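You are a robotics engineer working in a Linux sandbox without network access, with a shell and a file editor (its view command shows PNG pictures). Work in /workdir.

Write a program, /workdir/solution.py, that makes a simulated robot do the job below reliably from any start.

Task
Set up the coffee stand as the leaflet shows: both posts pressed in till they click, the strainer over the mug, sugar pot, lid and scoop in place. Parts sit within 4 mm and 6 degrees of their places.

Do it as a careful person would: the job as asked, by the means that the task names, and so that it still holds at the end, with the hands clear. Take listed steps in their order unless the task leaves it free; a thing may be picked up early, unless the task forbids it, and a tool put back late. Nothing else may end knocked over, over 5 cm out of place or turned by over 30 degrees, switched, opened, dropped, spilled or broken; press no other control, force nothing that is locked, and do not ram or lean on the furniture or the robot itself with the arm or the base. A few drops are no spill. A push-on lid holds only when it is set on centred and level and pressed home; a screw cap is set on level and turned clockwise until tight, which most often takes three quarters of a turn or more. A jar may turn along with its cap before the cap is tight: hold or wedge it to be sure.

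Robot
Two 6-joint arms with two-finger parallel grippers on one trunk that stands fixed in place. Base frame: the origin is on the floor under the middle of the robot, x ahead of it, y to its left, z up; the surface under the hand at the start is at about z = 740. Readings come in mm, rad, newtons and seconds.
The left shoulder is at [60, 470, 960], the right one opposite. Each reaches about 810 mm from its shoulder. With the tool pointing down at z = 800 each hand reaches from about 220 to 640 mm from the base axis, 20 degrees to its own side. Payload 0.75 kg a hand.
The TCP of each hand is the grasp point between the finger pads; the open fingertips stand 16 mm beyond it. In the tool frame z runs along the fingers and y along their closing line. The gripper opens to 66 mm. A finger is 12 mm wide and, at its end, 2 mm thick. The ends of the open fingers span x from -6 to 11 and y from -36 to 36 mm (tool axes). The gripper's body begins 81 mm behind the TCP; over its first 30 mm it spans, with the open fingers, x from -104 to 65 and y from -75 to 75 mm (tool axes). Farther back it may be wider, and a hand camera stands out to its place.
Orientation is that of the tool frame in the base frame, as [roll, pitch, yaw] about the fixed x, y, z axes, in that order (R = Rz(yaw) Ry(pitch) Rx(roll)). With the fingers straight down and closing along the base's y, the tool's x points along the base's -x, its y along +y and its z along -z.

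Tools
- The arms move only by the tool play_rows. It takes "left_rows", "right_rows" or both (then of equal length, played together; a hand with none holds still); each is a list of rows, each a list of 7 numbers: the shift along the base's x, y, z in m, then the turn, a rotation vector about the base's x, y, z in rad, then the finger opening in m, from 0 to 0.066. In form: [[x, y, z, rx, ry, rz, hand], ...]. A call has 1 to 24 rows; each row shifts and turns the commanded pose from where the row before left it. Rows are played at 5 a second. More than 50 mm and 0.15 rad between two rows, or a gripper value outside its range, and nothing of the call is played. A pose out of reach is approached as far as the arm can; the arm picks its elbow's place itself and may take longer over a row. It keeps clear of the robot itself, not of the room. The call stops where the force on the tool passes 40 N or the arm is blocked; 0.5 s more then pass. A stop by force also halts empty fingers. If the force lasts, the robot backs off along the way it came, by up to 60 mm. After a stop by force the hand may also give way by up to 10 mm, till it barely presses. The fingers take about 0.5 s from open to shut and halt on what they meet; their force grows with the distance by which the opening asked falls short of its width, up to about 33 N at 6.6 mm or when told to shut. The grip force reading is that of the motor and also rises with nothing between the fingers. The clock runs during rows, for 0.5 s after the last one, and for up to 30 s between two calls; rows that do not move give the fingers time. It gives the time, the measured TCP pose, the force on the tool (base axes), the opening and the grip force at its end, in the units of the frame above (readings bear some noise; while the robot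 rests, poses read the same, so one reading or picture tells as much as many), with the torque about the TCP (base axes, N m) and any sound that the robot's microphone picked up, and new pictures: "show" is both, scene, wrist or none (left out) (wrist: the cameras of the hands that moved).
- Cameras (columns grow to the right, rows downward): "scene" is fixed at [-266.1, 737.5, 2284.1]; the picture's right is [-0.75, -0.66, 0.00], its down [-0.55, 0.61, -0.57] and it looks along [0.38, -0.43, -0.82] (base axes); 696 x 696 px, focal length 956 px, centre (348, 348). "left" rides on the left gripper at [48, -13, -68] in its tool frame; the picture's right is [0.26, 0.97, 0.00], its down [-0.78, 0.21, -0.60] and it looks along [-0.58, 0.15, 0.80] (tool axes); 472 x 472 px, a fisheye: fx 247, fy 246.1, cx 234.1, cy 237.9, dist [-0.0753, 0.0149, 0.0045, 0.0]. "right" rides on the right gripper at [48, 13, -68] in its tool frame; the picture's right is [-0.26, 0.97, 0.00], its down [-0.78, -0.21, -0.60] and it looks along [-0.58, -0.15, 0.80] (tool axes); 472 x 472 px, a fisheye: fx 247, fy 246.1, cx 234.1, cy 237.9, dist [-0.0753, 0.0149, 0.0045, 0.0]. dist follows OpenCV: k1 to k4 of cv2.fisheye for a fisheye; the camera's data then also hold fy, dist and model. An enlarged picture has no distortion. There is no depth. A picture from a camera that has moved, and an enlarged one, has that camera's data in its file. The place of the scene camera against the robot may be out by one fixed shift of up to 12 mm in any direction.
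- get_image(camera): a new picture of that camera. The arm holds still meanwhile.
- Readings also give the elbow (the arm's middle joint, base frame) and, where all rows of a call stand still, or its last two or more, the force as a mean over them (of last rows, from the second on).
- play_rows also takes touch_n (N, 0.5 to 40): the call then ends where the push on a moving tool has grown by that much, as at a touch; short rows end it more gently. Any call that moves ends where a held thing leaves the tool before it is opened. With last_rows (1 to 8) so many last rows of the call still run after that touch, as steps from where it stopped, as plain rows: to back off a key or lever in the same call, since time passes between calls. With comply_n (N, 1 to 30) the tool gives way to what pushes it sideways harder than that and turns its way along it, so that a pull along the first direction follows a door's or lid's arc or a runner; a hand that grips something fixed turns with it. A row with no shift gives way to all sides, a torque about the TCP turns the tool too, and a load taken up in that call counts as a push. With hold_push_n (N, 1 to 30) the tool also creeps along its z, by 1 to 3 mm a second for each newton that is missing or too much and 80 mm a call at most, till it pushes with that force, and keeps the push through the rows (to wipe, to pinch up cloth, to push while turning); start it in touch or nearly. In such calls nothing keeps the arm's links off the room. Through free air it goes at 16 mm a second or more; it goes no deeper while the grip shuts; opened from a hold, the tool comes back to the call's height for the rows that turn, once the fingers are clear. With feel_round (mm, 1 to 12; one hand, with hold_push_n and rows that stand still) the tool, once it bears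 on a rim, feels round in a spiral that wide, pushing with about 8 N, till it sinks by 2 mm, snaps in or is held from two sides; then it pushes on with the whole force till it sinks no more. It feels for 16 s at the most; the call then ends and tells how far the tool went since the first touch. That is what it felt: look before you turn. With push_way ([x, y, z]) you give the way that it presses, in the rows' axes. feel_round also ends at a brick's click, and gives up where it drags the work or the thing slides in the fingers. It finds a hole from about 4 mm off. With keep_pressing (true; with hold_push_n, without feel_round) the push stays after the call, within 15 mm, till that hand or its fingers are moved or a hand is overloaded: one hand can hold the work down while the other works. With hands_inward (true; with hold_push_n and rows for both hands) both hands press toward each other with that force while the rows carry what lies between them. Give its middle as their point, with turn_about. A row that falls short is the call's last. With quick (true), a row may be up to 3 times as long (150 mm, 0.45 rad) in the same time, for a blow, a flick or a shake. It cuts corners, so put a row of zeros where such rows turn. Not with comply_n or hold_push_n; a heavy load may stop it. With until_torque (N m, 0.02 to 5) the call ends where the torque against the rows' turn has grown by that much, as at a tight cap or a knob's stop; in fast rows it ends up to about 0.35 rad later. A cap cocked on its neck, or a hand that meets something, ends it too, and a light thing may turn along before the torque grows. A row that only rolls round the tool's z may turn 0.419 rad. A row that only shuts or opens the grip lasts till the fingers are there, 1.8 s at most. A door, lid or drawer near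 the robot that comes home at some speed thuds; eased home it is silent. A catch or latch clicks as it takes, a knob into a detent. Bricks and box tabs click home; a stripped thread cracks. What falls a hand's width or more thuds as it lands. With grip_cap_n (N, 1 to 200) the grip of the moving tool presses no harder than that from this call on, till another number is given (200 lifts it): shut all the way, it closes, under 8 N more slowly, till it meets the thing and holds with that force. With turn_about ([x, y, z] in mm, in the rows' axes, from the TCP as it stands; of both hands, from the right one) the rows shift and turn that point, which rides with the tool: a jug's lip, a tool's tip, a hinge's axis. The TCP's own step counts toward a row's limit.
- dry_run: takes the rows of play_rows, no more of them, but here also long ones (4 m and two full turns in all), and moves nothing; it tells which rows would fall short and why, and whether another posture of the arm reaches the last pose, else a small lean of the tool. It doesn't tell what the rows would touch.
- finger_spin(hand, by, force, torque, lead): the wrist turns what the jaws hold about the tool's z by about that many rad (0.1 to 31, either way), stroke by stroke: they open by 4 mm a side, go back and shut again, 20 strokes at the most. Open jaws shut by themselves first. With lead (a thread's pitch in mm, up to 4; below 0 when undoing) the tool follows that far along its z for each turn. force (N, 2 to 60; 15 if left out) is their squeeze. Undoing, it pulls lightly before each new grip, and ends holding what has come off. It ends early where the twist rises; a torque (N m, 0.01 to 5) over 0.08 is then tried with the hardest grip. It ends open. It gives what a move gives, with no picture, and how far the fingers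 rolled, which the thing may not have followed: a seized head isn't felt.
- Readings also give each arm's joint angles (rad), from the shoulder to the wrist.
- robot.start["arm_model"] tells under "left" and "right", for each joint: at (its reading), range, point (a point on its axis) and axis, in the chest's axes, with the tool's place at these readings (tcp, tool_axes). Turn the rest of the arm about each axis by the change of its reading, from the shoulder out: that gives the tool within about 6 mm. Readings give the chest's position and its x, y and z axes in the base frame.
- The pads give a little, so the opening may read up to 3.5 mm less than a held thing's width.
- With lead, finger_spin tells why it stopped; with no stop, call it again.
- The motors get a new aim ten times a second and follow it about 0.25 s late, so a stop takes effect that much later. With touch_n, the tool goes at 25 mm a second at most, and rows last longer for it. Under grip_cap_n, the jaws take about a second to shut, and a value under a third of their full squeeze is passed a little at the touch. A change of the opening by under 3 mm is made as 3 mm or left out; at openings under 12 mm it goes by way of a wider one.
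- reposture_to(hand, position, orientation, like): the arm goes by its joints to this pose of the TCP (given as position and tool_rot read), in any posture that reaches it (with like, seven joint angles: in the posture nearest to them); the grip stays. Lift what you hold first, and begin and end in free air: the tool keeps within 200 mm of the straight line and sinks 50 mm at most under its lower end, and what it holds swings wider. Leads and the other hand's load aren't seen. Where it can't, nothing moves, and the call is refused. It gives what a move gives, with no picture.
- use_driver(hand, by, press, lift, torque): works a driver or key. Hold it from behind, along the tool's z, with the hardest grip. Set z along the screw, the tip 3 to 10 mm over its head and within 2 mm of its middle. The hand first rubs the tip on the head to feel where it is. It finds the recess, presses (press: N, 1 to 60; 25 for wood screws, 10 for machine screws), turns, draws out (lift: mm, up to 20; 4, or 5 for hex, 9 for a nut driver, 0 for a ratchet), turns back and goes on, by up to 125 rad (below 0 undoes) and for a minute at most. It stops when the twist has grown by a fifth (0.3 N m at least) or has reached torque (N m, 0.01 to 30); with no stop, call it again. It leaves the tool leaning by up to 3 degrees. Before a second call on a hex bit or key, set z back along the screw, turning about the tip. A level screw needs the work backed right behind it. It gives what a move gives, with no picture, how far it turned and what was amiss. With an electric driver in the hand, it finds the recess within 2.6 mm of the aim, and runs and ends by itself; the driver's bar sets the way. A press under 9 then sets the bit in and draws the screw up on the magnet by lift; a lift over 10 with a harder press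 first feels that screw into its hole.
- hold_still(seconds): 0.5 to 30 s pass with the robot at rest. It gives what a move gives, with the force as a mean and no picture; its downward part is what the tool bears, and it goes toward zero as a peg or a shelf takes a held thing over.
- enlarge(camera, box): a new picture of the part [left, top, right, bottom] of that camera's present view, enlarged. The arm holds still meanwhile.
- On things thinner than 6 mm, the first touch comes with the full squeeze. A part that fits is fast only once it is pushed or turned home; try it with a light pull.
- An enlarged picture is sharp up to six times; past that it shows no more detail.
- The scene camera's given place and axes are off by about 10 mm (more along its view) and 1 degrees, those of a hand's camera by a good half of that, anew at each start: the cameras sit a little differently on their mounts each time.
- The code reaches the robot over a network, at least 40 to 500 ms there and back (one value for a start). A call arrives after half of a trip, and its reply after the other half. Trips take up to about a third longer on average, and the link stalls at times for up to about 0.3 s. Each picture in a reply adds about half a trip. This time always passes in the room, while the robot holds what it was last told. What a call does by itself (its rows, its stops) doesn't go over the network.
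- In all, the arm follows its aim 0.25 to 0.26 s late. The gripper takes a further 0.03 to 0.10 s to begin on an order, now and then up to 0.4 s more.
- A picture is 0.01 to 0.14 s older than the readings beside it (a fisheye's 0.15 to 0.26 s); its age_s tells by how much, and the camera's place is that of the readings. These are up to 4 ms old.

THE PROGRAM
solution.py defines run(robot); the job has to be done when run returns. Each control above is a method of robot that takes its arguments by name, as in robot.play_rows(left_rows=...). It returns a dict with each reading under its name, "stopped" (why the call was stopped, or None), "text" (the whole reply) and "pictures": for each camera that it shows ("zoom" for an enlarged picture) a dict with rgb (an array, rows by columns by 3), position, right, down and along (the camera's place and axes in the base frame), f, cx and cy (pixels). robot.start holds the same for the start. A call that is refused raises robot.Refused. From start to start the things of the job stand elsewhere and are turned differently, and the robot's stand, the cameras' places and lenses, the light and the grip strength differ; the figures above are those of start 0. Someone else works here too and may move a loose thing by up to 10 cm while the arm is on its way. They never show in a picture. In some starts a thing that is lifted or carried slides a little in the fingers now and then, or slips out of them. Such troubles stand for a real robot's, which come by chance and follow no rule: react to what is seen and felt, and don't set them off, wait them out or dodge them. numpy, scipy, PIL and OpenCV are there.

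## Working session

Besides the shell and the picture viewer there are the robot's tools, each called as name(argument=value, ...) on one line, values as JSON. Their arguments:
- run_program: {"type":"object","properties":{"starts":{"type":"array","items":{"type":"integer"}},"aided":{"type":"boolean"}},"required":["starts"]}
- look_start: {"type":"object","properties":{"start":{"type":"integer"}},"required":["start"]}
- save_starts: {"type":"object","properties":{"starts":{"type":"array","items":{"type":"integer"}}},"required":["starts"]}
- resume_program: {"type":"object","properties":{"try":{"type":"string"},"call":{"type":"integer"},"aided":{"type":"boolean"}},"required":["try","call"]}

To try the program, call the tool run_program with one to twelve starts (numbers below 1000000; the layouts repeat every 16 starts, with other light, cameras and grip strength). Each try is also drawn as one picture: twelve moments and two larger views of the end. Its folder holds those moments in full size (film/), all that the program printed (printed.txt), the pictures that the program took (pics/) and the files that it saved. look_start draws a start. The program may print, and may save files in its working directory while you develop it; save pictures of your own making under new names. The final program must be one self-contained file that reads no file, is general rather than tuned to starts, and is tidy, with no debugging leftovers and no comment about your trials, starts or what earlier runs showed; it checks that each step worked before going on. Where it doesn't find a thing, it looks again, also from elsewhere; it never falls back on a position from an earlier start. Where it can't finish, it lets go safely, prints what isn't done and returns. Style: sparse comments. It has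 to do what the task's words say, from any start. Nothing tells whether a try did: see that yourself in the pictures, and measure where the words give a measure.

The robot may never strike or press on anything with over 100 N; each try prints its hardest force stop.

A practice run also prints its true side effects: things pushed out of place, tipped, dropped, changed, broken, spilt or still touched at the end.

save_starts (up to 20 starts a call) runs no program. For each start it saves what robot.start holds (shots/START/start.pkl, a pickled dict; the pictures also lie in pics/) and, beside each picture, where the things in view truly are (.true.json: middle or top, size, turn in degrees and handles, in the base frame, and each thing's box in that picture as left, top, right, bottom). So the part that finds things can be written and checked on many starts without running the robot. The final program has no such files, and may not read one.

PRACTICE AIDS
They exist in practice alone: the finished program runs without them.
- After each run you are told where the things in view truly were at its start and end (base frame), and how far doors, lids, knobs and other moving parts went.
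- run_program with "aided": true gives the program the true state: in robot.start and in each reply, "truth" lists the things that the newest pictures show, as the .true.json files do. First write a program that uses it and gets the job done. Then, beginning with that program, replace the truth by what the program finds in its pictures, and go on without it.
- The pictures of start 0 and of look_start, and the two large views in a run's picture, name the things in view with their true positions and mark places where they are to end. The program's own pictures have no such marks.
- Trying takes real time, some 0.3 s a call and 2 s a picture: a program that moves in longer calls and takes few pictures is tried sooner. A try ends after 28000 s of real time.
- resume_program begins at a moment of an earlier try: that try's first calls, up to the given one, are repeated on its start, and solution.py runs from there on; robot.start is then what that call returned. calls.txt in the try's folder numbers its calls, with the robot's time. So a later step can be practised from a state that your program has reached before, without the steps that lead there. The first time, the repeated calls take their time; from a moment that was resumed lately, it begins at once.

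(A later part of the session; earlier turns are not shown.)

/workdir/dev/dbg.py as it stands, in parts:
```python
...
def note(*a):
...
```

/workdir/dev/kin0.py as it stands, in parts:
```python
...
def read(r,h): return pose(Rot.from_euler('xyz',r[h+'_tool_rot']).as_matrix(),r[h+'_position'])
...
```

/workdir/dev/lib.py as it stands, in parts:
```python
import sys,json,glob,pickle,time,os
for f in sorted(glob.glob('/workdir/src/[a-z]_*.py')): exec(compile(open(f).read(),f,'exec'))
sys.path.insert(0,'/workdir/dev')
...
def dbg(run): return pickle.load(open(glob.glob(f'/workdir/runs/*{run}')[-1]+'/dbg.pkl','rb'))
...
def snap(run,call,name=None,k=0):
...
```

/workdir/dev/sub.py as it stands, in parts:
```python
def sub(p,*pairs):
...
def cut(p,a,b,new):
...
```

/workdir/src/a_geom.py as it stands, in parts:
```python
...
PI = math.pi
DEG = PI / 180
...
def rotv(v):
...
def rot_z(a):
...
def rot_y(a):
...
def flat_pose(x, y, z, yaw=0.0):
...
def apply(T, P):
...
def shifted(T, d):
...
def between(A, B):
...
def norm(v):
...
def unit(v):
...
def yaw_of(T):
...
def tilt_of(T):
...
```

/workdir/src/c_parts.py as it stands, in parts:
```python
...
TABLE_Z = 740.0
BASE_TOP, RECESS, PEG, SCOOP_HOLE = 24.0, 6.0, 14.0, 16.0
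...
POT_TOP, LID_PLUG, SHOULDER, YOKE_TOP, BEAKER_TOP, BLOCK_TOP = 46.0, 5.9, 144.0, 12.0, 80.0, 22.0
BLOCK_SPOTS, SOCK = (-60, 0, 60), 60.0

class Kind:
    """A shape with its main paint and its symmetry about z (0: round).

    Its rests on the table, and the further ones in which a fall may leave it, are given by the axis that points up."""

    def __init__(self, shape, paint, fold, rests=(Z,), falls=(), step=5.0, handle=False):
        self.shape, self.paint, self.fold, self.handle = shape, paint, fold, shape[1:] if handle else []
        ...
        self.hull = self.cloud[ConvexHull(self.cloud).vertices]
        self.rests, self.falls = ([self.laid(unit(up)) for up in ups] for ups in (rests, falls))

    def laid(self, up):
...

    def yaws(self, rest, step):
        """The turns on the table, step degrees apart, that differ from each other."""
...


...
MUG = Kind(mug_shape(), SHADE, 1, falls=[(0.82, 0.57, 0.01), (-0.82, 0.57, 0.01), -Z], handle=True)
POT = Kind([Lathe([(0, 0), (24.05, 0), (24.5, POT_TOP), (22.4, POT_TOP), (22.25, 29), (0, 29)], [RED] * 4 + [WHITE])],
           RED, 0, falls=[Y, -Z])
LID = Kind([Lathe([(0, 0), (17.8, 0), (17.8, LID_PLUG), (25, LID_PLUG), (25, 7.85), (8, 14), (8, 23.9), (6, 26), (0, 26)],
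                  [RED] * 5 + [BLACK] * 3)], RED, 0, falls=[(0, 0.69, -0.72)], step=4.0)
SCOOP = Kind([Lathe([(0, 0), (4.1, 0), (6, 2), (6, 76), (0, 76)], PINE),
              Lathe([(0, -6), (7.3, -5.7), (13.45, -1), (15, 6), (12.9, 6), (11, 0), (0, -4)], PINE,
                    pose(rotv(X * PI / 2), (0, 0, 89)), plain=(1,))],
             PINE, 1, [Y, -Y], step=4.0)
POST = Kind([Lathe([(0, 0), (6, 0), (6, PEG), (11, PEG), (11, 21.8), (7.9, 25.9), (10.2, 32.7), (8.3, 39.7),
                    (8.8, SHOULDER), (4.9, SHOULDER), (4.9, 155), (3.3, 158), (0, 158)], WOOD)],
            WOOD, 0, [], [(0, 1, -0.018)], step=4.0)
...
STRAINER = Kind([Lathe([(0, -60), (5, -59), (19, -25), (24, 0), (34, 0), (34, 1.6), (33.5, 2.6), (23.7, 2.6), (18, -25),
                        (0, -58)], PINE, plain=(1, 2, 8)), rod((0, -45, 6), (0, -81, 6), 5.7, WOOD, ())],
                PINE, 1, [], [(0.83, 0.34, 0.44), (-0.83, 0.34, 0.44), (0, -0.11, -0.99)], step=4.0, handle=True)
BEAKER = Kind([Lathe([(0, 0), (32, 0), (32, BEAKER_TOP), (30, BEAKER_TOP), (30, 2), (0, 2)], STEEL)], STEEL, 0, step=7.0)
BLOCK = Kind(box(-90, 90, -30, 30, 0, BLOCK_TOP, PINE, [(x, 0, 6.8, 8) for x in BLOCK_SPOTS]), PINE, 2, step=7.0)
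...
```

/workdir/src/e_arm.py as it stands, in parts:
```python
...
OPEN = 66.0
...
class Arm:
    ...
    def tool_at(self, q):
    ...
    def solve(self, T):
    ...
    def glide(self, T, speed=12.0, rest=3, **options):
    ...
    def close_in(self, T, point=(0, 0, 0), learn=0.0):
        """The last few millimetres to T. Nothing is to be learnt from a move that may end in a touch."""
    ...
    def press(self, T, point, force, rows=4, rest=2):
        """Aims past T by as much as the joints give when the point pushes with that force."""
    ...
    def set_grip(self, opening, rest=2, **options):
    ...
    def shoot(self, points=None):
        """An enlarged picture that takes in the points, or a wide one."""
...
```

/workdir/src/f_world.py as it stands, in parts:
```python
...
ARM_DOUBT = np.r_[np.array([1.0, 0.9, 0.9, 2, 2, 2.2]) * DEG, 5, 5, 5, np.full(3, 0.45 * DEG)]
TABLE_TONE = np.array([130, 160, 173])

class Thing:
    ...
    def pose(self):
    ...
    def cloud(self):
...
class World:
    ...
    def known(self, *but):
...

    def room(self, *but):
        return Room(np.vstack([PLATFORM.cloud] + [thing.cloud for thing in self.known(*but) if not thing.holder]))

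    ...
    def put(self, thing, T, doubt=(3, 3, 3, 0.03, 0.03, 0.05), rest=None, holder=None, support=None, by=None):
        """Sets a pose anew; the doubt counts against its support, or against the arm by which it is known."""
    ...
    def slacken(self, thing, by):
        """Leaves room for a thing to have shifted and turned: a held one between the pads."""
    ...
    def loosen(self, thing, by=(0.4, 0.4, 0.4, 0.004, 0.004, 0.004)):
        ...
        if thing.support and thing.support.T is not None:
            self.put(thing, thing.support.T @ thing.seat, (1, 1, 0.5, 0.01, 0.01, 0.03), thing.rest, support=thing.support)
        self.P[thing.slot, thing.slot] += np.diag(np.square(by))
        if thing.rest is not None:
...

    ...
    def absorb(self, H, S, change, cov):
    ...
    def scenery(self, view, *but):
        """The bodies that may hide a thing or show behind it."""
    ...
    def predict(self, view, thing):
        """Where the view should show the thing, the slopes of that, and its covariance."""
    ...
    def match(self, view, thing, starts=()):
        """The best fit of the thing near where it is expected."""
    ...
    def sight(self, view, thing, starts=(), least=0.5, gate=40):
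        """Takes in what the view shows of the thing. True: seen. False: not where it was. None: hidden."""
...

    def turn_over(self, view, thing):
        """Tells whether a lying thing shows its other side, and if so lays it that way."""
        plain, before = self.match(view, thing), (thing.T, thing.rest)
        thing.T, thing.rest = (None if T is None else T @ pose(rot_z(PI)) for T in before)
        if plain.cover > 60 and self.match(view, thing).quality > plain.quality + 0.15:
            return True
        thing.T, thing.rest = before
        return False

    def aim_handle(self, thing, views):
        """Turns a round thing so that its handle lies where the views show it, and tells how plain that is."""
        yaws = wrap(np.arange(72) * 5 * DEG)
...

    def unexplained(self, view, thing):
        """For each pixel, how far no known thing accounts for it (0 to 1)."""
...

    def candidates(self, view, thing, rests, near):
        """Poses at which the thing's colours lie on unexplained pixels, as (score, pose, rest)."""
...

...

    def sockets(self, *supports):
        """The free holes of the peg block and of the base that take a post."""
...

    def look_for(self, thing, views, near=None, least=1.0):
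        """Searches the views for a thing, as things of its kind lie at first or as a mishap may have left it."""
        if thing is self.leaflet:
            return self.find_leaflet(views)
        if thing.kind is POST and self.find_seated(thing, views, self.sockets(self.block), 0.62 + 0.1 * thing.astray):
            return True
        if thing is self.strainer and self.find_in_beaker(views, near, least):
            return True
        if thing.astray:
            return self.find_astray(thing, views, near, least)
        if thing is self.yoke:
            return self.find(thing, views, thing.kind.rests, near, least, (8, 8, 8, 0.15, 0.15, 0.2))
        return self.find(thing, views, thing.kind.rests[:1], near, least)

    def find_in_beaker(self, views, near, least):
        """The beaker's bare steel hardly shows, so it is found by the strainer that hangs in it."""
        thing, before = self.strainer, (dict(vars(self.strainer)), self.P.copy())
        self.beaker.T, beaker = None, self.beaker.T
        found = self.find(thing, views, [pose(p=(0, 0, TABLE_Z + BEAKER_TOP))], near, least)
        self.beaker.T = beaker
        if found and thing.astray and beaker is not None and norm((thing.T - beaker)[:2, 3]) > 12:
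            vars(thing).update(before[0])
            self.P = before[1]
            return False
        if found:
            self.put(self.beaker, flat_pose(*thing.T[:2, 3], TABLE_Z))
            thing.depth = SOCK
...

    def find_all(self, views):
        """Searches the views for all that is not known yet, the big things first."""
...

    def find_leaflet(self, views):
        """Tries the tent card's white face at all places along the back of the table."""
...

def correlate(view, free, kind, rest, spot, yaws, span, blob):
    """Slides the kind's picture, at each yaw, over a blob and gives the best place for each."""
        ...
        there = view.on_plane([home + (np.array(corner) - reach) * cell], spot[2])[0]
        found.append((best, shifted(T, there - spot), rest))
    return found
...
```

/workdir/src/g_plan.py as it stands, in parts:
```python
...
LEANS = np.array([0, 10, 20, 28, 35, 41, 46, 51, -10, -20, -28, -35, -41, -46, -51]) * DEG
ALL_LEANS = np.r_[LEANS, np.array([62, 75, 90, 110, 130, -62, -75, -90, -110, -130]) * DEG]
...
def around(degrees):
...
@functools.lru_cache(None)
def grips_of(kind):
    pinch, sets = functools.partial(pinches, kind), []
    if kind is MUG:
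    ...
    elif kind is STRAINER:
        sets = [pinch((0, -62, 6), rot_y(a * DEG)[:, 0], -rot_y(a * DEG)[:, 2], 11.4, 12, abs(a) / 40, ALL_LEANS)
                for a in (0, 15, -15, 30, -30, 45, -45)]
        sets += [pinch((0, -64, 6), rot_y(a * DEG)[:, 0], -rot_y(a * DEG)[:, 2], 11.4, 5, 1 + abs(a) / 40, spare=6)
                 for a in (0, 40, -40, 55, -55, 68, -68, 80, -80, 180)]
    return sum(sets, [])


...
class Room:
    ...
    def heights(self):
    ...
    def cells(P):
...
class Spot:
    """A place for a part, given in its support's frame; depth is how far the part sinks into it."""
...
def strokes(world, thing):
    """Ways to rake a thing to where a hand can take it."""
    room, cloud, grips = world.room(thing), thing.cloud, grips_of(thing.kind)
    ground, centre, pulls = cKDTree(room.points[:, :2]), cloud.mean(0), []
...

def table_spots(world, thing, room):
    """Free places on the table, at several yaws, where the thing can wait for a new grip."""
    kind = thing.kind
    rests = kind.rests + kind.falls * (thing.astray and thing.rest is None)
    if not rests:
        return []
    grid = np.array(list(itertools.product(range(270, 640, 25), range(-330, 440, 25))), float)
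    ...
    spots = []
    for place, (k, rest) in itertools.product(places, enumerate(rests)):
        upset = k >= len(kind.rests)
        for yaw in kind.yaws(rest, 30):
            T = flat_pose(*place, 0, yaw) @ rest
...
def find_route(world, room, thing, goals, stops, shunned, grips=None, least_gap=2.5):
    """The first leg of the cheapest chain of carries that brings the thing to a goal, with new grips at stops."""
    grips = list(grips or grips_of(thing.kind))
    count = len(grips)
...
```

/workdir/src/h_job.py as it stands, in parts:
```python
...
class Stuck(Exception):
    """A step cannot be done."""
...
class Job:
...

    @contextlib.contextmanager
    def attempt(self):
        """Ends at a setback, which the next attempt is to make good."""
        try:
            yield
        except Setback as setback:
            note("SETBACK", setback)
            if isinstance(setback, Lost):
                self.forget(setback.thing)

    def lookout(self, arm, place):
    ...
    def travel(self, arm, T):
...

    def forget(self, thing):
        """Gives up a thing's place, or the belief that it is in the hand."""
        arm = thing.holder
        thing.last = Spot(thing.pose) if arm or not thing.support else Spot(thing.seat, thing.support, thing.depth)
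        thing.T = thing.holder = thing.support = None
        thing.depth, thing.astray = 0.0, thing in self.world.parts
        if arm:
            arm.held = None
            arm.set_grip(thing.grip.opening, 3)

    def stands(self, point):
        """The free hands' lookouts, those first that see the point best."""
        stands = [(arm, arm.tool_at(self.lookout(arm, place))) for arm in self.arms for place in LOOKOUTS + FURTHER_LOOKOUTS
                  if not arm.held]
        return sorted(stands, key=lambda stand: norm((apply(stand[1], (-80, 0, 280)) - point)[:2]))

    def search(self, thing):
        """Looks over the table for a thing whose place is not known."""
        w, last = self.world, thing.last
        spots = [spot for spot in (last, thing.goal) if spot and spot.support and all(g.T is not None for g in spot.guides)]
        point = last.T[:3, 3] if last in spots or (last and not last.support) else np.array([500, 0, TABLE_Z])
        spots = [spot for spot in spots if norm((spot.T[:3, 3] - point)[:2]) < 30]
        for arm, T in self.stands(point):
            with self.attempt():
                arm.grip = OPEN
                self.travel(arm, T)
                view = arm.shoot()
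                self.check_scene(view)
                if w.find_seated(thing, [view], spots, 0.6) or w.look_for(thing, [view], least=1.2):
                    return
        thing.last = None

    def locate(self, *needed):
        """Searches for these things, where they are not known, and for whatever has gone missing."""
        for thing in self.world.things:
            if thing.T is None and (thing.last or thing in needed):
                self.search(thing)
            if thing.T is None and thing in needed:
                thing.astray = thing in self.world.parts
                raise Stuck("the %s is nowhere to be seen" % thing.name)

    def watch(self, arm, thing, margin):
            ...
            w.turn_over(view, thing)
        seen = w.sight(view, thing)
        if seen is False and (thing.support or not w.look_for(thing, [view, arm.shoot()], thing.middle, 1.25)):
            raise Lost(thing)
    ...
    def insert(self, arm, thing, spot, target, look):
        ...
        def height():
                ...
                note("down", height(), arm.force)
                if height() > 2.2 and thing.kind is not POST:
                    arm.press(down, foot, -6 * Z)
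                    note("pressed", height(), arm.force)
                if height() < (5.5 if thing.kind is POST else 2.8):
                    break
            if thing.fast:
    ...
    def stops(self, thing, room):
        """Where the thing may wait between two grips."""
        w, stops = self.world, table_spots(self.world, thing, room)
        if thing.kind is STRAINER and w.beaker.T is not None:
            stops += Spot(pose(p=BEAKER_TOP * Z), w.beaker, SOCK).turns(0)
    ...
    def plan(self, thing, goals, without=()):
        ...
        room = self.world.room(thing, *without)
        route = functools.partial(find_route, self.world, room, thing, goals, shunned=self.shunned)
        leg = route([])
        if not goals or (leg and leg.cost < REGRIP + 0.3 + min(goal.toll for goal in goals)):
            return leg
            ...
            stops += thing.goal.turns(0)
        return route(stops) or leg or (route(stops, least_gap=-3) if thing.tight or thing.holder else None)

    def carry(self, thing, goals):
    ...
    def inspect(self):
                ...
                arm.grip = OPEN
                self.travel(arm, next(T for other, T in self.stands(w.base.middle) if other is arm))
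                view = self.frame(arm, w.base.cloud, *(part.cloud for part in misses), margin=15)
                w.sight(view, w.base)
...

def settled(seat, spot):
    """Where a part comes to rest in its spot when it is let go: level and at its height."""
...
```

View /tmp/a.png

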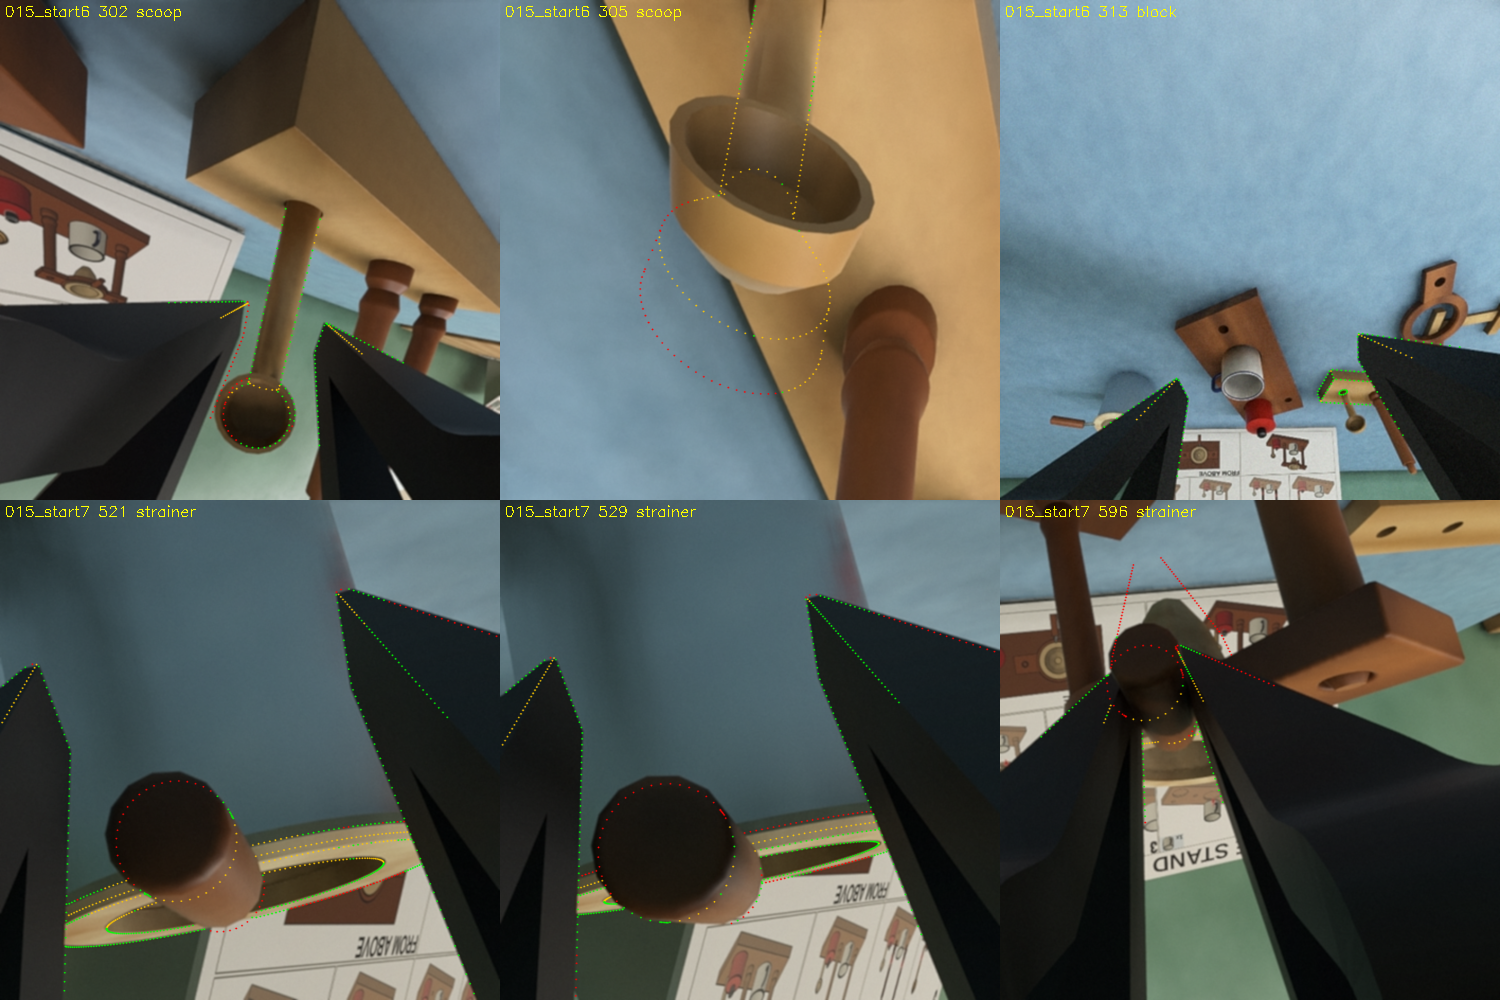

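```bash
cd /workdir; export OMP_NUM_THREADS=1 OPENBLAS_NUM_THREADS=1; cp -r src src_v5; sed -n 1,179p src/b_shape.py | grep -n -A22 -E "^def (cast|rod)"; cat > /tmp/s.py <<'E'
exec(open('/workdir/dev/lib.py').read())
items=[]
for run in ('015_start7','014_start3','014_start8','014_start12','013_start1','013_start2','013_start4','012_start26'):
    S=dbg(run); seen=set()
    c=[s for s in S['snaps'] if s[1]=='strainer' and s[9] is not None and s[0]>30 and not (s[0] in seen or seen.add(s[0]))]
    n=0
    for s in c:
        try: w,v,t=snap(run,s[0],'strainer')
        except Exception as e: continue
        v.locate(); d=norm(apply(t.fitT,(0,-81,6))-v.eye)
        if d<110 and n<4 and (len(items)==0 or abs(d-items[-1][4])>1.5): items.append((run,w,v,t,d)); n+=1
print([(i[0][-2:],round(i[4])) for i in items])
def shape(r,y0,y1,z): return [STRAINER.shape[0], rod((0,y0,z),(0,y1,z),r,WOOD,())]
def score(sh):
    q=[]
    for run,w,v,t,d in items:
        q.append(refine(v,sh,t.fitT,t.fitT,np.diag(np.square([1,1,1,.02,.02,.02])),w.scenery(v,t),(12,7,4)).quality)
    return np.array(q)
for p in [(5.7,-45,-81,6),(6,-45,-81,6),(6,-45,-82,6),(6,-45,-83,6),(6.2,-45,-82,6),(5.7,-45,-83,6),(6,-45,-82,5.3),(6,-45,-82,6.7),(6,-42,-82,6),(6,-48,-82,6)]:
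    q=score(shape(*p)); print(p,round(q.mean(),3),round(np.sort(q)[:5].mean(),2))
E
python3 /tmp/s.py
```

```text
137:def rod(a, b, r, paint, plain=(1, 2)):
138-    d = np.subtract(b, a)
139-    return Lathe([(0, 0), (r, 0), (r, norm(d)), (0, norm(d))], paint, pose(turn_between(Z, unit(d)), a), plain=plain)
140-
141-
142:def cast(bodies, eye, D):
143-    """First hits of rays on (parts, pose) bodies: distance, paint, normal and the body's number."""
144-    t = np.full(len(D), np.inf)
145-    paint, normal, owner = np.zeros(len(D), int), np.zeros((len(D), 3)), np.full(len(D), -1)
146-    for number, (parts, T) in enumerate(bodies):
147-        for part in parts:
148-            F = T @ part.at
149-            mid = apply(F, part.mid) - eye
150-            near = np.flatnonzero(mid @ mid - np.maximum(D @ mid, 0) ** 2 < part.radius ** 2 + 1)
151-            if len(near):
152-                s, p, n = part.hit((eye - F[:3, 3]) @ F[:3, :3], D[near] @ F[:3, :3])
153-                first = s < t[near]
154-                k = near[first]
155-                t[k], paint[k], normal[k], owner[k] = s[first], p[first], n[first] @ F[:3, :3].T, number
156-    return t, paint, normal, owner
157-
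158-
159-def edge_points(parts, eye, step):
160-    P, W = [], []
161-    for part in parts:
162-        p, w = part.edges(apply(inv(part.at), eye), step)
163-        if p:
164-            P.append(apply(part.at, np.vstack(p)))
[('t7', 98), ('t7', 73), ('t7', 104), ('t7', 72), ('t3', 85), ('t3', 74), ('t3', 106), ('t3', 91), ('t8', 94), ('t8', 87), ('t8', 85), ('12', 107), ('t1', 93), ('t1', 86), ('t1', 84), ('t2', 89), ('t2', 70), ('t2', 65), ('t2', 96), ('t4', 102), ('t4', 96), ('t4', 103), ('t4', 69), ('26', 106), ('26', 100)]
(5.7, -45, -81, 6) 0.786 0.58
(6, -45, -81, 6) 0.813 0.63
(6, -45, -82, 6) 0.814 0.61
(6, -45, -83, 6) 0.784 0.58
(6.2, -45, -82, 6) 0.805 0.59
(5.7, -45, -83, 6) 0.759 0.53
(6, -45, -82, 5.3) 0.848 0.69
(6, -45, -82, 6.7) 0.781 0.55
(6, -42, -82, 6) 0.767 0.58
(6, -48, -82, 6) 0.794 0.61
```

```bash
cd /workdir; export OMP_NUM_THREADS=1 OPENBLAS_NUM_THREADS=1; python3 - <<'E'
s=open('/tmp/s.py').read()
s=s[:s.index('for p in [')]+'''
for p in [(6,-45,-82,5),(6,-45,-82,4.6),(6,-45,-81,5.2),(6,-46,-82,5.2),(6,-44,-82,5.2),(6.2,-45,-82,5.2),(5.8,-45,-82,5.2),(6,-46,-83,5.2)]:
    q=score(shape(*p)); print(p,round(q.mean(),3),round(np.sort(q)[:5].mean(),2))
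for za,zb in [(4.5,5.5),(5.5,4.5),(4,6),(6,4)]:
    q=score([STRAINER.shape[0], rod((0,-45,za),(0,-82,zb),6,WOOD,())]); print(za,zb,round(q.mean(),3),round(np.sort(q)[:5].mean(),2))
'''
exec(s)
E
```

```text
[('t7', 98), ('t7', 73), ('t7', 104), ('t7', 72), ('t3', 85), ('t3', 74), ('t3', 106), ('t3', 91), ('t8', 94), ('t8', 87), ('t8', 85), ('12', 107), ('t1', 93), ('t1', 86), ('t1', 84), ('t2', 89), ('t2', 70), ('t2', 65), ('t2', 96), ('t4', 102), ('t4', 96), ('t4', 103), ('t4', 69), ('26', 106), ('26', 100)]
(6, -45, -82, 5) 0.847 0.68
(6, -45, -82, 4.6) 0.825 0.64
(6, -45, -81, 5.2) 0.842 0.7
(6, -46, -82, 5.2) 0.828 0.68
(6, -44, -82, 5.2) 0.821 0.66
(6.2, -45, -82, 5.2) 0.813 0.61
(5.8, -45, -82, 5.2) 0.844 0.7
(6, -46, -83, 5.2) 0.773 0.58
4.5 5.5 0.818 0.65
5.5 4.5 0.803 0.58
4 6 0.779 0.59
6 4 0.759 0.53
```

```bash
cd /workdir; cat > /tmp/ed.py <<'E'
exec(open('/workdir/dev/sub.py').read())
C,F,G,H=('/workdir/src/'+n for n in ('c_parts.py','f_world.py','g_plan.py','h_job.py'))
sub(C,'''    Its rests on the table, and the further ones in which a fall may leave it, are given by the axis that points up."""

    def __init__(self, shape, paint, fold, rests=(Z,), falls=(), step=5.0, handle=False):''',
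'''    Given by the axis that points up are its rests on the table, the further ones in which a fall may leave it,
    and the brinks from which it topples into a better one."""

    def __init__(self, shape, paint, fold, rests=(Z,), falls=(), brinks=(), step=5.0, handle=False):''',
'''        self.rests, self.falls = ([self.laid(unit(up)) for up in ups] for ups in (rests, falls))
''','''        self.rests, self.falls, self.brinks = ([self.laid(unit(up)) for up in ups] for ups in (rests, falls, brinks))
        self.leanings = [self.laid(tipped(tilt, way)) for tilt in range(15, 180, 30)
                         for way in range(0, 360 // fold if fold else 1, 90 if abs(tilt - 90) > 60 else 60)]
''',
'''class Kind:''','''def tipped(tilt, way=90):
    return rot_z(way * DEG) @ rot_y(tilt * DEG)[:, 2]


class Kind:''',
'falls=[(0, 0.69, -0.72)], step=4.0)','falls=[tipped(136)], brinks=[tipped(35), tipped(55)], step=4.0)',
'rod((0, -45, 6), (0, -81, 6), 5.7, WOOD, ())],','rod((0, -45, 5.3), (0, -81.6, 5.3), 5.95, WOOD, ())],',
'(0, -0.11, -0.99)], step=4.0, handle=True)','(0, -0.11, -0.99)],\n                [tipped(tilt, way) for tilt in (55, 72) for way in range(0, 360, 30)], step=4.0, handle=True)')

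sub(F,'''    def room(self, *but):''','''    @contextlib.contextmanager
    def supposing(self):
        """Undoes afterwards all that is learnt meanwhile."""
        states = [(owner, dict(vars(owner))) for owner in (self, *self.arms, *self.things)]
        self.P = self.P.copy()
        yield
        for owner, state in states:
            vars(owner).update(state)

    def room(self, *but):''',
'''            self.put(thing, thing.support.T @ thing.seat, (1, 1, 0.5, 0.01, 0.01, 0.03), thing.rest, support=thing.support)
''','''            play = 0.06 if thing.kind is SCOOP and thing.depth == PEG else 0.01
            self.put(thing, thing.support.T @ thing.seat, (1, 1, 0.5, play, play, 0.03), thing.rest, support=thing.support)
''')
cut(F,'    def turn_over(','    def aim_handle(','''    def turn_over(self, view, thing):
        """Lays a lying thing the other side up if the view shows it so."""
        def turn():
            thing.T, thing.rest = (None if T is None else T @ pose(rot_z(PI)) for T in (thing.T, thing.rest))

        plain = self.match(view, thing)
        turn()
        if plain.cover < 60 or self.match(view, thing).quality < plain.quality + 0.15:
            turn()

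''')
cut(F,'    def candidates(','    def sockets(','''    def candidates(self, view, thing, rests, near=None, count=3):
        """The best few poses, all unlike, at which the thing's colours lie on unexplained pixels, as (score, pose)."""
        if not rests:
            return []
        kind, free, found, best = thing.kind, self.unexplained(view, thing), [], []
        mask = cv2.morphologyEx((view.S[..., kind.paint] * free > 0.5).astype(np.uint8), cv2.MORPH_CLOSE, np.ones((5, 5)))
        _, _, stats, centres = cv2.connectedComponentsWithStats(mask)
        for k, rest in itertools.product(np.argsort(-stats[1:, 4])[:5] + 1, rests):
            spot = view.on_plane(centres[k:k + 1], apply(rest, kind.mid)[2])[0]
            span = kind.radius * view.f / norm(spot - view.eye) / (unit(spot - view.eye) @ view.T[:3, 2]) ** 2
            if 0.03 * span ** 2 + 15 < stats[k, 4] < 25 * span ** 2 and (near is None or norm((spot - near)[:2]) < 200):
                found += correlate(view, free, kind, rest, spot, kind.yaws(rest, 15), span, stats[k])
        for score, T in sorted(found, key=lambda c: -c[0]):
            if len(best) < count and all((np.abs(between(T, U)) > [12, 12, 12, 0.5, 0.5, 0.5]).any() for _, U in best):
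                best.append((score, T))
        return best

    def find(self, thing, views, rest, near, least, doubt=LYING):
        """Searches the views for the thing lying so, and takes the best find that scores over least into the filter."""
        best, level = (least, None, None), rest if doubt is LYING else None
        for view in views:
            for score, T in self.candidates(view, thing, [rest], near):
                if score + 0.95 > best[0]:
                    with self.supposing():
                        self.put(thing, T, doubt, level)
                        fit = self.match(view, thing)
                    best = max(best, (score + fit.quality * min(1.0, fit.cover / 30), fit.T, view), key=lambda b: b[0])
            if best[0] > 1.62:
                break

        def take_in():
            self.put(thing, T, (40, 40, *doubt[2:]), level)
            return self.sight(first, thing, [T], 0.35)

        _, T, first = best
        with self.supposing():
            found = first and take_in()
        if found:
            take_in()
            for view in views:
                if view is not first:
                    self.sight(view, thing)
            if thing.kind.handle:
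                self.aim_handle(thing, views)
        return bool(found)

    def find_seated(self, thing, views, spots):
        """Tries each of the spots for the thing, and takes it to be in the one that fits best."""
        def seat(spot):
            self.put(thing, spot.T, (1, 1, 1, 0.02, 0.02, 0.1), support=spot.support)
            thing.depth = spot.depth
            fits = [self.match(view, thing) for view in views]
            return sum(f.quality * f.cover for f in fits) / (10 + sum(f.cover for f in fits))

        with self.supposing():
            scores = [seat(spot) for spot in spots]
        note("  seated", thing.name, np.round(scores, 2).tolist())
        if max(scores, default=0) > 0.62:
            seat(spots[np.argmax(scores)])
        return max(scores, default=0) > 0.62

''')
cut(F,'    def look_for(','    def find_all(','''    def look_for(self, thing, views, near=None, least=1.0):
        """Searches the views for a thing that lies as things of its kind do at first."""
        if thing is self.leaflet:
            return self.find_leaflet(views)
        if thing.astray and thing.rest is None:
            return False
        if thing.kind is POST:
            return self.find_seated(thing, views, self.sockets(self.block))
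        if thing is self.strainer:
            return self.find_in_beaker(views, near, least)
        return self.find(thing, views, thing.kind.rests[0], near, least, (8, 8, 8, 0.15, 0.15, 0.2) if thing is self.yoke else LYING)

    def find_in_beaker(self, views, near, least):
        """The beaker's bare steel hardly shows, so it is found by the strainer that hangs in it."""
        self.beaker.T, before = None, self.beaker.T
        found = self.find(self.strainer, views, HANGING, near, least)
        self.beaker.T = before
        if found:
            self.hang_strainer()
        return found

    def hang_strainer(self):
        self.put(self.beaker, flat_pose(*self.strainer.T[:2, 3], TABLE_Z))
        self.strainer.depth = SOCK

''')
sub(F,'''        found.append((best, shifted(T, there - spot), rest))''','''        found.append((best, shifted(T, there - spot)))''',
'''TABLE_TONE =''','''LYING, FALLEN, LEANING = (8, 8, 1, 0.01, 0.01, 0.2), (8, 8, 2, 0.08, 0.08, 0.2), (13, 13, 13, 0.22, 0.22, 0.22)
HANGING = pose(p=(0, 0, TABLE_Z + BEAKER_TOP))
TABLE_TONE =''')
sub(F,'''def correlate(''','''class Inquiry:
    """Finds out from several views how a lost part has come to rest: in one of the spots, on the table or anyhow.

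    A guess is a pose with its doubt."""

    def __init__(self, world, thing, spots):
        self.world, self.thing, self.spots, self.guess = world, thing, spots, None
        self.rests = thing.kind.rests + [HANGING] * (thing is world.strainer)

    def spot_at(self, T):
        return next((spot for spot in self.spots if norm((spot.T - T)[:3, 3]) < 5 and tilt_of(T) < 0.2), None)

    def rest_at(self, T):
        return next((rest for rest in self.rests if rest[2, :3] @ T[2, :3] > 0.997 and abs(rest[2, 3] - T[2, 3]) < 3), None)

    def colour_gain(self, view):
        """By how much the colours within the thing's outline suit it better than what lies behind it."""
        thing = self.thing
        P = thing.cloud[::len(thing.kind.cloud) // 400 + 1]
        uv, rays, others = view.project(P), unit(P - view.eye), self.world.scenery(view, thing)
        _, paint, _, owner = cast([(thing.kind.shape, thing.T)] + others, view.eye, rays)
        gain = view.score(uv, paint) - view.score(uv, cast(others, view.eye, rays)[1])
        return (gain * view.inside(uv) * (owner == 0)).mean()

    def weigh(self, guess, views):
        """Fits a guess to the views. Gives its merit, how strongly each view speaks for it, and the bettered guess."""
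        w, thing, votes = self.world, self.thing, {}
        with w.supposing():
            w.put(thing, *guess)
            for view in views * min(2, len(views)):
                fit = w.match(view, thing)
                T, H, S = w.predict(view, thing)
                change = between(T, fit.T)
                surprise = min(50.0, change @ np.linalg.solve(S, change))
                if fit.quality > 0.3 and fit.cover > 12 and surprise < 50:
                    w.absorb(H, S, change, fit.cov)
                    w.slacken(thing, (0.7, 0.7, 0.7, 0.005, 0.005, 0.005))
                votes[view] = (fit.quality - 0.35 - surprise / 150) * min(1.0, fit.cover / 60) + 0.5 * self.colour_gain(view)
            T, sunk = thing.T, max(0.0, TABLE_Z - 4 - thing.cloud[:, 2].min())
        likely = self.spot_at(T) is not None or self.rest_at(T) is not None
        return np.mean(list(votes.values())) + 0.05 * likely - sunk / 50, list(votes.values()), (T, guess[1])

    def guesses(self, view, close):
        w, thing, kind = self.world, self.thing, self.thing.kind
        heading = rot_z(yaw_of(thing.last.T)) if thing.last else np.eye(3)
        found = [(pose(R, spot.T[:3, 3]), (1.5, 1.5, 1, 0.05, 0.05, 0.15)) for spot in self.spots
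                 for R in [spot.T[:3, :3], heading][:1 + bool(kind.fold)] if view.inside(view.project(spot.T[:3, 3]))]
        raised = [shifted(rest, BASE_TOP * Z) for rest in kind.rests + kind.falls]
        for rests, doubt in ((self.rests, LYING), (kind.falls, FALLEN), (raised, LEANING), (kind.leanings * close, LEANING)):
            found += [(T, doubt) for _, T in w.candidates(view, thing, rests)]
        return found

    def consider(self, views, close):
        """Keeps the guess that suits the views best, new ones being drawn from the first. Gives the views' votes."""
        def ranked(guesses, views):
            return sorted((self.weigh(guess, views) for guess in guesses), key=lambda result: -result[0])

        results = ranked(self.guesses(views[0], close) + [self.guess] * bool(self.guess), views[:1])
        if results and close:
            results = ranked([guess for _, _, guess in results[:5]] + [self.guess] * bool(self.guess), views)
            (T, doubt), mid = results[0][2], self.thing.kind.mid
            twins = [(T @ pose(rotv(PI * axis), mid) @ pose(p=-mid), doubt) for axis in (X, Y, Z)]
            results = sorted(results + ranked(twins, views), key=lambda result: -result[0])
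        self.results = results  # dbg
        merit, votes, guess = results[0] if results else (-1, [], None)
        self.guess = guess if merit > 0 else self.guess
        return votes if merit > 0 else []

    def conclude(self, views):
        w, thing, T = self.world, self.thing, self.guess[0]
        spot, rest, room = self.spot_at(T), self.rest_at(T), w.room()
        w.put(thing, T, (2, 2, 2, 0.05, 0.05, 0.05), None if spot else rest, support=spot and spot.support)
        P = thing.cloud
        buried = (room.heights[room.cells(P)] - P[:, 2]).max()
        thing.depth = spot.depth if spot else min(buried, SOCK) * (buried > 12 and rest is None)
        if thing.rest is HANGING:
            w.hang_strainer()
        for view in views:
            w.sight(view, thing)
        if thing.kind.handle:
            w.aim_handle(thing, views)


def correlate(''')

sub(G,'''def grips_of(kind):
''','''def grips_of(kind, astray=False):
''','''        sets = [pinch((0, -62, 6), rot_y(a * DEG)[:, 0], -rot_y(a * DEG)[:, 2], 11.4, 12, abs(a) / 40, ALL_LEANS)''',
'''        sets = [pinch((0, -62, 5.3), rot_y(a * DEG)[:, 0], -rot_y(a * DEG)[:, 2], 11.9, 12, abs(a) / 40, ALL_LEANS)''',
'''        sets += [pinch((0, -64, 6), rot_y(a * DEG)[:, 0], -rot_y(a * DEG)[:, 2], 11.4, 5, 1 + abs(a) / 40, spare=6)
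                 for a in (0, 40, -40, 55, -55, 68, -68, 80, -80, 180)]
    return sum(sets, [])
''','''    return sum(sets, []) + (rescue_grips(kind) if astray else [])


def rescue_grips(kind):
    """Further grips, for a part that has fallen."""
    pinch, sets, leans = functools.partial(pinches, kind), [], np.r_[LEANS, 58 * DEG, -58 * DEG]
    if kind is MUG:
        sets = [pinch(14 * Z, around(a), Z, 55, 15, 1 + abs(a) / 150) for a in range(-45, 46, 15)]
    elif kind is POT:
        sets = [pinch(13 * Z, X, Z, 48.5, 14, 1)]
    elif kind is LID:
        sets = [pinch(6.9 * Z, X, -tipped(136), 50, 11, 1, leans)]
    elif kind is POST:
        sets = [pinch(z * Z, X, Y, 17.2, 4.5, 1.2 + abs(z - 95) / 40, spare=6) for z in (50, 75, 100, 132)]
    elif kind is SCOOP:
        sets = [pinch(z * Z, around(a), around(a + 90), 12, 4.5, 2, spare=5) for z in (20, 45) for a in range(0, 360, 20)]
    elif kind is STRAINER:
        sets = [pinch((0, -64, 5.3), rot_y(a * DEG)[:, 0], -rot_y(a * DEG)[:, 2], 11.9, 5, 1 + abs(math.sin(a * DEG)), leans, 6)
                for a in (0, 40, -40, 55, -55, 68, -68, 80, -80, 160, -160, 180)]
    return sum(sets, [])
''',
'''def table_spots(world, thing, room):
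    """Free places on the table, at several yaws, where the thing can wait for a new grip."""
    kind = thing.kind
    rests = kind.rests + kind.falls * (thing.astray and thing.rest is None)
    if not rests:
''','''def table_spots(world, thing, room, rests):
    """Free places on the table, at several yaws, where the thing can be left in one of these ways."""
    kind = thing.kind
    if not rests:
''','''    for place, (k, rest) in itertools.product(places, enumerate(rests)):
        upset = k >= len(kind.rests)
''','''    for place, rest in itertools.product(places[::len(rests) // 8 + 1], rests):
        upset = not any(rest is proper for proper in kind.rests)
''',
'grips = list(grips or grips_of(thing.kind))','grips = list(grips or grips_of(thing.kind, thing.astray))',
'world.room(thing), thing.cloud, grips_of(thing.kind)','world.room(thing), thing.cloud, grips_of(thing.kind, thing.astray)')

cut(H,'    def forget(','    def locate(','''    def forget(self, thing):
        """Gives up a thing's place, or the belief that it is in the hand."""
        arm = thing.holder
        if thing.T is not None:
            thing.last = Spot(thing.pose)
        thing.T = thing.holder = thing.support = None
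        thing.depth, thing.astray = 0.0, thing in self.world.parts
        if arm:
            arm.held = None
            with contextlib.suppress(Setback):
                arm.set_grip(thing.grip.opening, 3)
                arm.glide(arm.tool @ pose(p=-thing.grip.standoff * Z))

    def stands(self):
        """The free hands' lookouts."""
        return [(arm, arm.tool_at(self.lookout(arm, place))) for arm in self.arms for place in LOOKOUTS + FURTHER_LOOKOUTS
                if not arm.held]

    def seats(self, thing):
        """The holes and recesses that may have caught a lost part."""
        w, goal = self.world, thing.goal
        seats = [goal] if goal and all(guide.T is not None for guide in goal.guides) else []
        return seats + (w.sockets(w.base, w.block) if thing.kind in (POST, SCOOP) else [])

    def search(self, thing):
        """Looks over the table for a thing whose place is not known. A part has to be seen close up from two sides."""
        w, stands, close = self.world, self.stands(), []
        inquiry = Inquiry(w, thing, self.seats(thing))
        point = apply(thing.last.T, thing.kind.mid) if thing.last else np.array([500, 0, TABLE_Z])
        while stands:
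            arm, T = stands.pop(np.argmin([oversight(T, point) for _, T in stands]))
            with self.attempt():
                arm.grip = OPEN
                self.travel(arm, T)
                view = arm.shoot()
                self.check_scene(view)
                if thing not in w.parts:
                    if w.look_for(thing, [view], least=1.2):
                        return
                elif inquiry.consider([view], False):
                    close = [self.frame(arm, apply(inquiry.guess[0], thing.kind.hull), margin=22)] + close[:2]
                    votes = sorted(inquiry.consider(close, True) + [0, 0])
                    if votes[-2] > (0.3 if len(stands) > 11 else 0.2):
                        thing.astray = True
                        return inquiry.conclude(close)
                    if votes[-1] > 0.3:
                        point = apply(inquiry.guess[0], thing.kind.mid)
        thing.last = None

''')
sub(H,'''                thing.astray = thing in self.world.parts
                raise Stuck(''','''                raise Stuck(''',
'''        seen = w.sight(view, thing)
        if seen is False and (thing.support''','''        seen = w.sight(view, thing, least=0.5 if margin > 5 else 0.35)
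        if seen is False and (thing.support''',
'''                if height() > 2.2 and thing.kind is not POST:
                    arm.press(down, foot, -6 * Z)
                    note("pressed", height(), arm.force)
                if height() < (5.5 if thing.kind is POST else 2.8):
''','''                if height() > 2.2 and thing.kind is STRAINER:
                    arm.close_in(down, foot)
                elif height() > 2.2 and thing.kind is not POST:
                    arm.press(down, foot, -6 * Z)
                    note("pressed", height(), arm.force)
                if height() < (5.5 if thing.kind in (POST, STRAINER) else 2.8):
''',
'''        w, stops = self.world, table_spots(self.world, thing, room)
''','''        w, upset = self.world, thing.astray and thing.rest is None
        stops = table_spots(w, thing, room, thing.kind.rests + thing.kind.falls * upset)
''',
'''        route = functools.partial(find_route, self.world, room, thing, goals, shunned=self.shunned)
        leg = route([])
''','''        route = functools.partial(find_route, self.world, room, thing, shunned=self.shunned)
        leg = route(goals, [])
''',
'''        return route(stops) or leg or (route(stops, least_gap=-3) if thing.tight or thing.holder else None)
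''','''        upset = thing.astray and thing.goal in goals and tilt_of(thing.pose) > 100 * DEG
        brinks = table_spots(self.world, thing, room, thing.kind.brinks * upset)
        for gap in (2.5, -3) if thing.tight or thing.holder else (2.5,):
            leg = route(goals, stops, least_gap=gap) or leg or (route(brinks, stops, least_gap=gap) if brinks else None)
            if leg:
                return leg
        return None
''',
'''                self.travel(arm, next(T for other, T in self.stands(w.base.middle) if other is arm))
''','''                self.travel(arm, min((T for other, T in self.stands() if other is arm), key=lambda T: oversight(T, w.base.middle)))
''',
'''def settled(''','''def oversight(T, point):
    """How far a point lies from the middle of what a hand at the lookout T sees."""
    return norm((apply(T, (-80, 0, 280)) - point)[:2])


def settled(''')
E
python3 /tmp/ed.py; cat dev/sub.py; cat dev/t_plan.py; cat dev/plans.sh; grep -n "def turn_between" -A12 src/a_geom.py
```

```text
def sub(p,*pairs):
    p='/workdir/'+p; s=open(p).read()
    for a,b in zip(pairs[::2],pairs[1::2]):
        assert s.count(a)==1,(p,a,s.count(a))
        s=s.replace(a,b)
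    open(p,'w').write(s)
def cut(p,a,b,new):
    p='/workdir/'+p; s=open(p).read(); assert s.count(a)==1,(a,s.count(a)); i=s.index(a); j=s.index(b,i+1) if b else len(s)
    open(p,'w').write(s[:i]+new+s[j:])
exec(open('/workdir/dev/lib.py').read())
def random_world(s):
    rng=np.random.default_rng(s); w=World(mkarms(0)); U=rng.uniform; dy=U(-50,170) if rng.random()<.6 else U(-50,30)
    def drop(t,x,y,yaw,rest=None,far=735,gap=12):
        for _ in range(3000):
            T=flat_pose(U(*x),U(*y)+dy,0,U(*yaw)*DEG)@(t.kind.rests[0] if rest is None else rest); T=shifted(T,(T[:3,3]-apply(T,t.kind.mid))*[1,1,0]*(t is w.scoop)); P=apply(T,t.kind.cloud)
            if min(norm(apply(T,t.kind.mid)[:2]-a.shoulder[:2]) for a in w.arms)<far and P[:,0].min()>215 and all(cKDTree(o.cloud[:,:2]).query(P[:,:2])[0].min()>gap for o in w.known()): return w.put(t,T)
        raise Exception
    drop(w.leaflet,(870,920),(-30,30),(-8,8),far=2000); drop(w.block,(550,660),(250,330),(74,110)); drop(w.rest,(420,480),(250,310),(85,95))
    drop(w.strainer,(515,670),(-260,-160),(-55,20),pose(p=(0,0,820)),far=680); w.put(w.beaker,flat_pose(*w.strainer.T[:2,3],740)); w.strainer.depth=60
    drop(w.base,(330,600),(-40,80),(0,360),far=680)
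    for t in (w.mug,w.pot,w.lid): drop(t,(290,705),(-470,90),(0,360))
    drop(w.scoop,(400,735),(-110,380),(0,360)); T=w.rest.T; w.rest.T=None
    drop(w.yoke,(300,450) if rng.random()<.85 else (300,650),(0,300),(0,360)); w.rest.T=T
    if cKDTree(w.rest.cloud[:,:2]).query(w.yoke.cloud[:,:2])[0].min()<2: w.yoke.T[2,3]+=12
    for p,x in ((w.post_a,0),(w.post_b,60)): w.put(p,w.block.T@flat_pose(x,0,8),support=w.block); p.depth=14
    return w
def known_world(s):
    w=seen_world(s)
    for t in w.things:
        if t.name in('base','mug','pot','lid','scoop','block'): t.rest=t.kind.rests[0]; t.level()
    for p in (w.post_a,w.post_b): w.put(p,p.T,support=w.block)
    return w
class Dry(Job):
    def __init__(s,w): s.world,s.arms,s.txt,s.total,s.shunned,s.troubles,s.cur=w,w.arms,'',0,[],{},None
    def pick(s,t,leg):
        w=s.world; A,B=leg.pick,leg.drop; nm=t.name[:4]+t.name[5:6]*(t.kind is POST)
        if s.cur is not t: s.txt+=f" {nm}:{leg.cost:.1f}"; s.total+=leg.cost; s.cur=t
        s.txt+=f' {leg.arm.side[0].upper()}{math.acos(-A[2,2])/DEG:.0f}'+(f'>{math.acos(-B[2,2])/DEG:.0f}' if abs(A[2,2]-B[2,2])>.02 else '')+'*'*(leg.grip.cost>1.4)+'!'*(leg.gap<2.5)
        s.hold(t,leg)
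    def hold(s,t,leg):
        arm=leg.arm; arm.q=arm.solve(shifted(leg.pick,30*Z)); s.world.put(t,inv(leg.pick)@t.T,holder=arm); arm.held=t; t.grip=leg.grip; t.depth=0
    def place(s,t,leg):
        w=s.world; sp=leg.spot; arm=leg.arm
        if isinstance(sp,Stroke):
            s.txt+=f' RAKE{np.round(sp.pull[:2]).tolist()}'; arm.q=arm.solve(shifted(leg.drop,sp.pull+30*Z)); th=sp.support; w.put(th,shifted(th.T,sp.pull-10*unit(sp.pull)),rest=th.rest); return
        s.txt+=(sp.support.name[:2] if sp.support and sp is not t.goal else '' if sp.support else 't'+'f'*(sp.rest is None))
        arm.held=None; w.put(t,sp.T,rest=sp.rest,support=sp.support); t.depth=sp.depth; t.fast=sp.clicks; t.astray=not sp.support and sp.rest is None
    def press_again(s,p):
        if not find_route(s.world,s.world.room(p),p,[p.goal],[],(),pin_grips()+grips_of(POST)): raise NoRoute('no press')
        p.fast=True; s.txt+=' P'
    def survey(s): pass
    def inspect(s): raise StopIteration
    def finish(s,t):
        try: Job.finish(s,t)
        except Stuck: s.txt+=f' FAIL-{t.name}'; s.world.put(t,t.goal.T,support=t.goal.support); t.fast=t.goal.clicks
        s.txt+=' |'; s.cur=None
def dry(s):
    w=known_world(s) if s<16 else random_world(s); j=Dry(w); t=time.time()
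    try: j.work()
    except StopIteration: pass
    print(s,f'{time.time()-t:.0f}s {j.total:.0f}',j.txt,flush=True)
if __name__=='__main__':
  for s in eval(sys.argv[1]): dry(s)
cd /workdir; export OMP_NUM_THREADS=1 OPENBLAS_NUM_THREADS=1
python3 dev/t_plan.py "list($1)[::2]" > /tmp/p0 2>&1 & python3 dev/t_plan.py "list($1)[1::2]" > /tmp/p1 2>&1; wait; sort -n /tmp/p0 /tmp/p1 > /tmp/plans
94:def turn_between(a, b):
95-    c = np.cross(a, b)
96-    if norm(c) < 1e-9 and np.dot(a, b) < 0:
97-        return rotv(PI * unit(np.cross(a, [0.6, 0.8, 0.01])))
98-    return rotv(unit(c) * math.atan2(norm(c), np.dot(a, b)))
99-
100-Traceback (most recent call last):
  File "/tmp/ed.py", line 3, in <module>
    sub(C,'''    Its rests on the table, and the further ones in which a fall may leave it, are given by the axis that points up."""
    ~~~^^^^^^^^^^^^^^^^^^^^^^^^^^^^^^^^^^^^^^^^^^^^^^^^^^^^^^^^^^^^^^^^^^^^^^^^^^^^^^^^^^^^^^^^^^^^^^^^^^^^^^^^^^^^^^^^^^^^^^^^^^^^^
    
    
    ...<16 lines>...
    'rod((0, -45, 6), (0, -81, 6), 5.7, WOOD, ())],','rod((0, -45, 5.3), (0, -81.6, 5.3), 5.95, WOOD, ())],',
    ^^^^^^^^^^^^^^^^^^^^^^^^^^^^^^^^^^^^^^^^^^^^^^^^^^^^^^^^^^^^^^^^^^^^^^^^^^^^^^^^^^^^^^^^^^^^^^^^^^^^^^^^^
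    '(0, -0.11, -0.99)], step=4.0, handle=True)','(0, -0.11, -0.99)],\n                [tipped(tilt, way) for tilt in (55, 72) for way in range(0, 360, 30)], step=4.0, handle=True)')
    ^^^^^^^^^^^^^^^^^^^^^^^^^^^^^^^^^^^^^^^^^^^^^^^^^^^^^^^^^^^^^^^^^^^^^^^^^^^^^^^^^^^^^^^^^^^^^^^^^^^^^^^^^^^^^^^^^^^^^^^^^^^^^^^^^^^^^^^^^^^^^^^^^^^^^^^^^^^^^^^^^^^^^^^^^^^^^^^^^^
  File "<string>", line 2, in sub
FileNotFoundError: [Errno 2] No such file or directory: '/workdir//workdir/src/c_parts.py'
```

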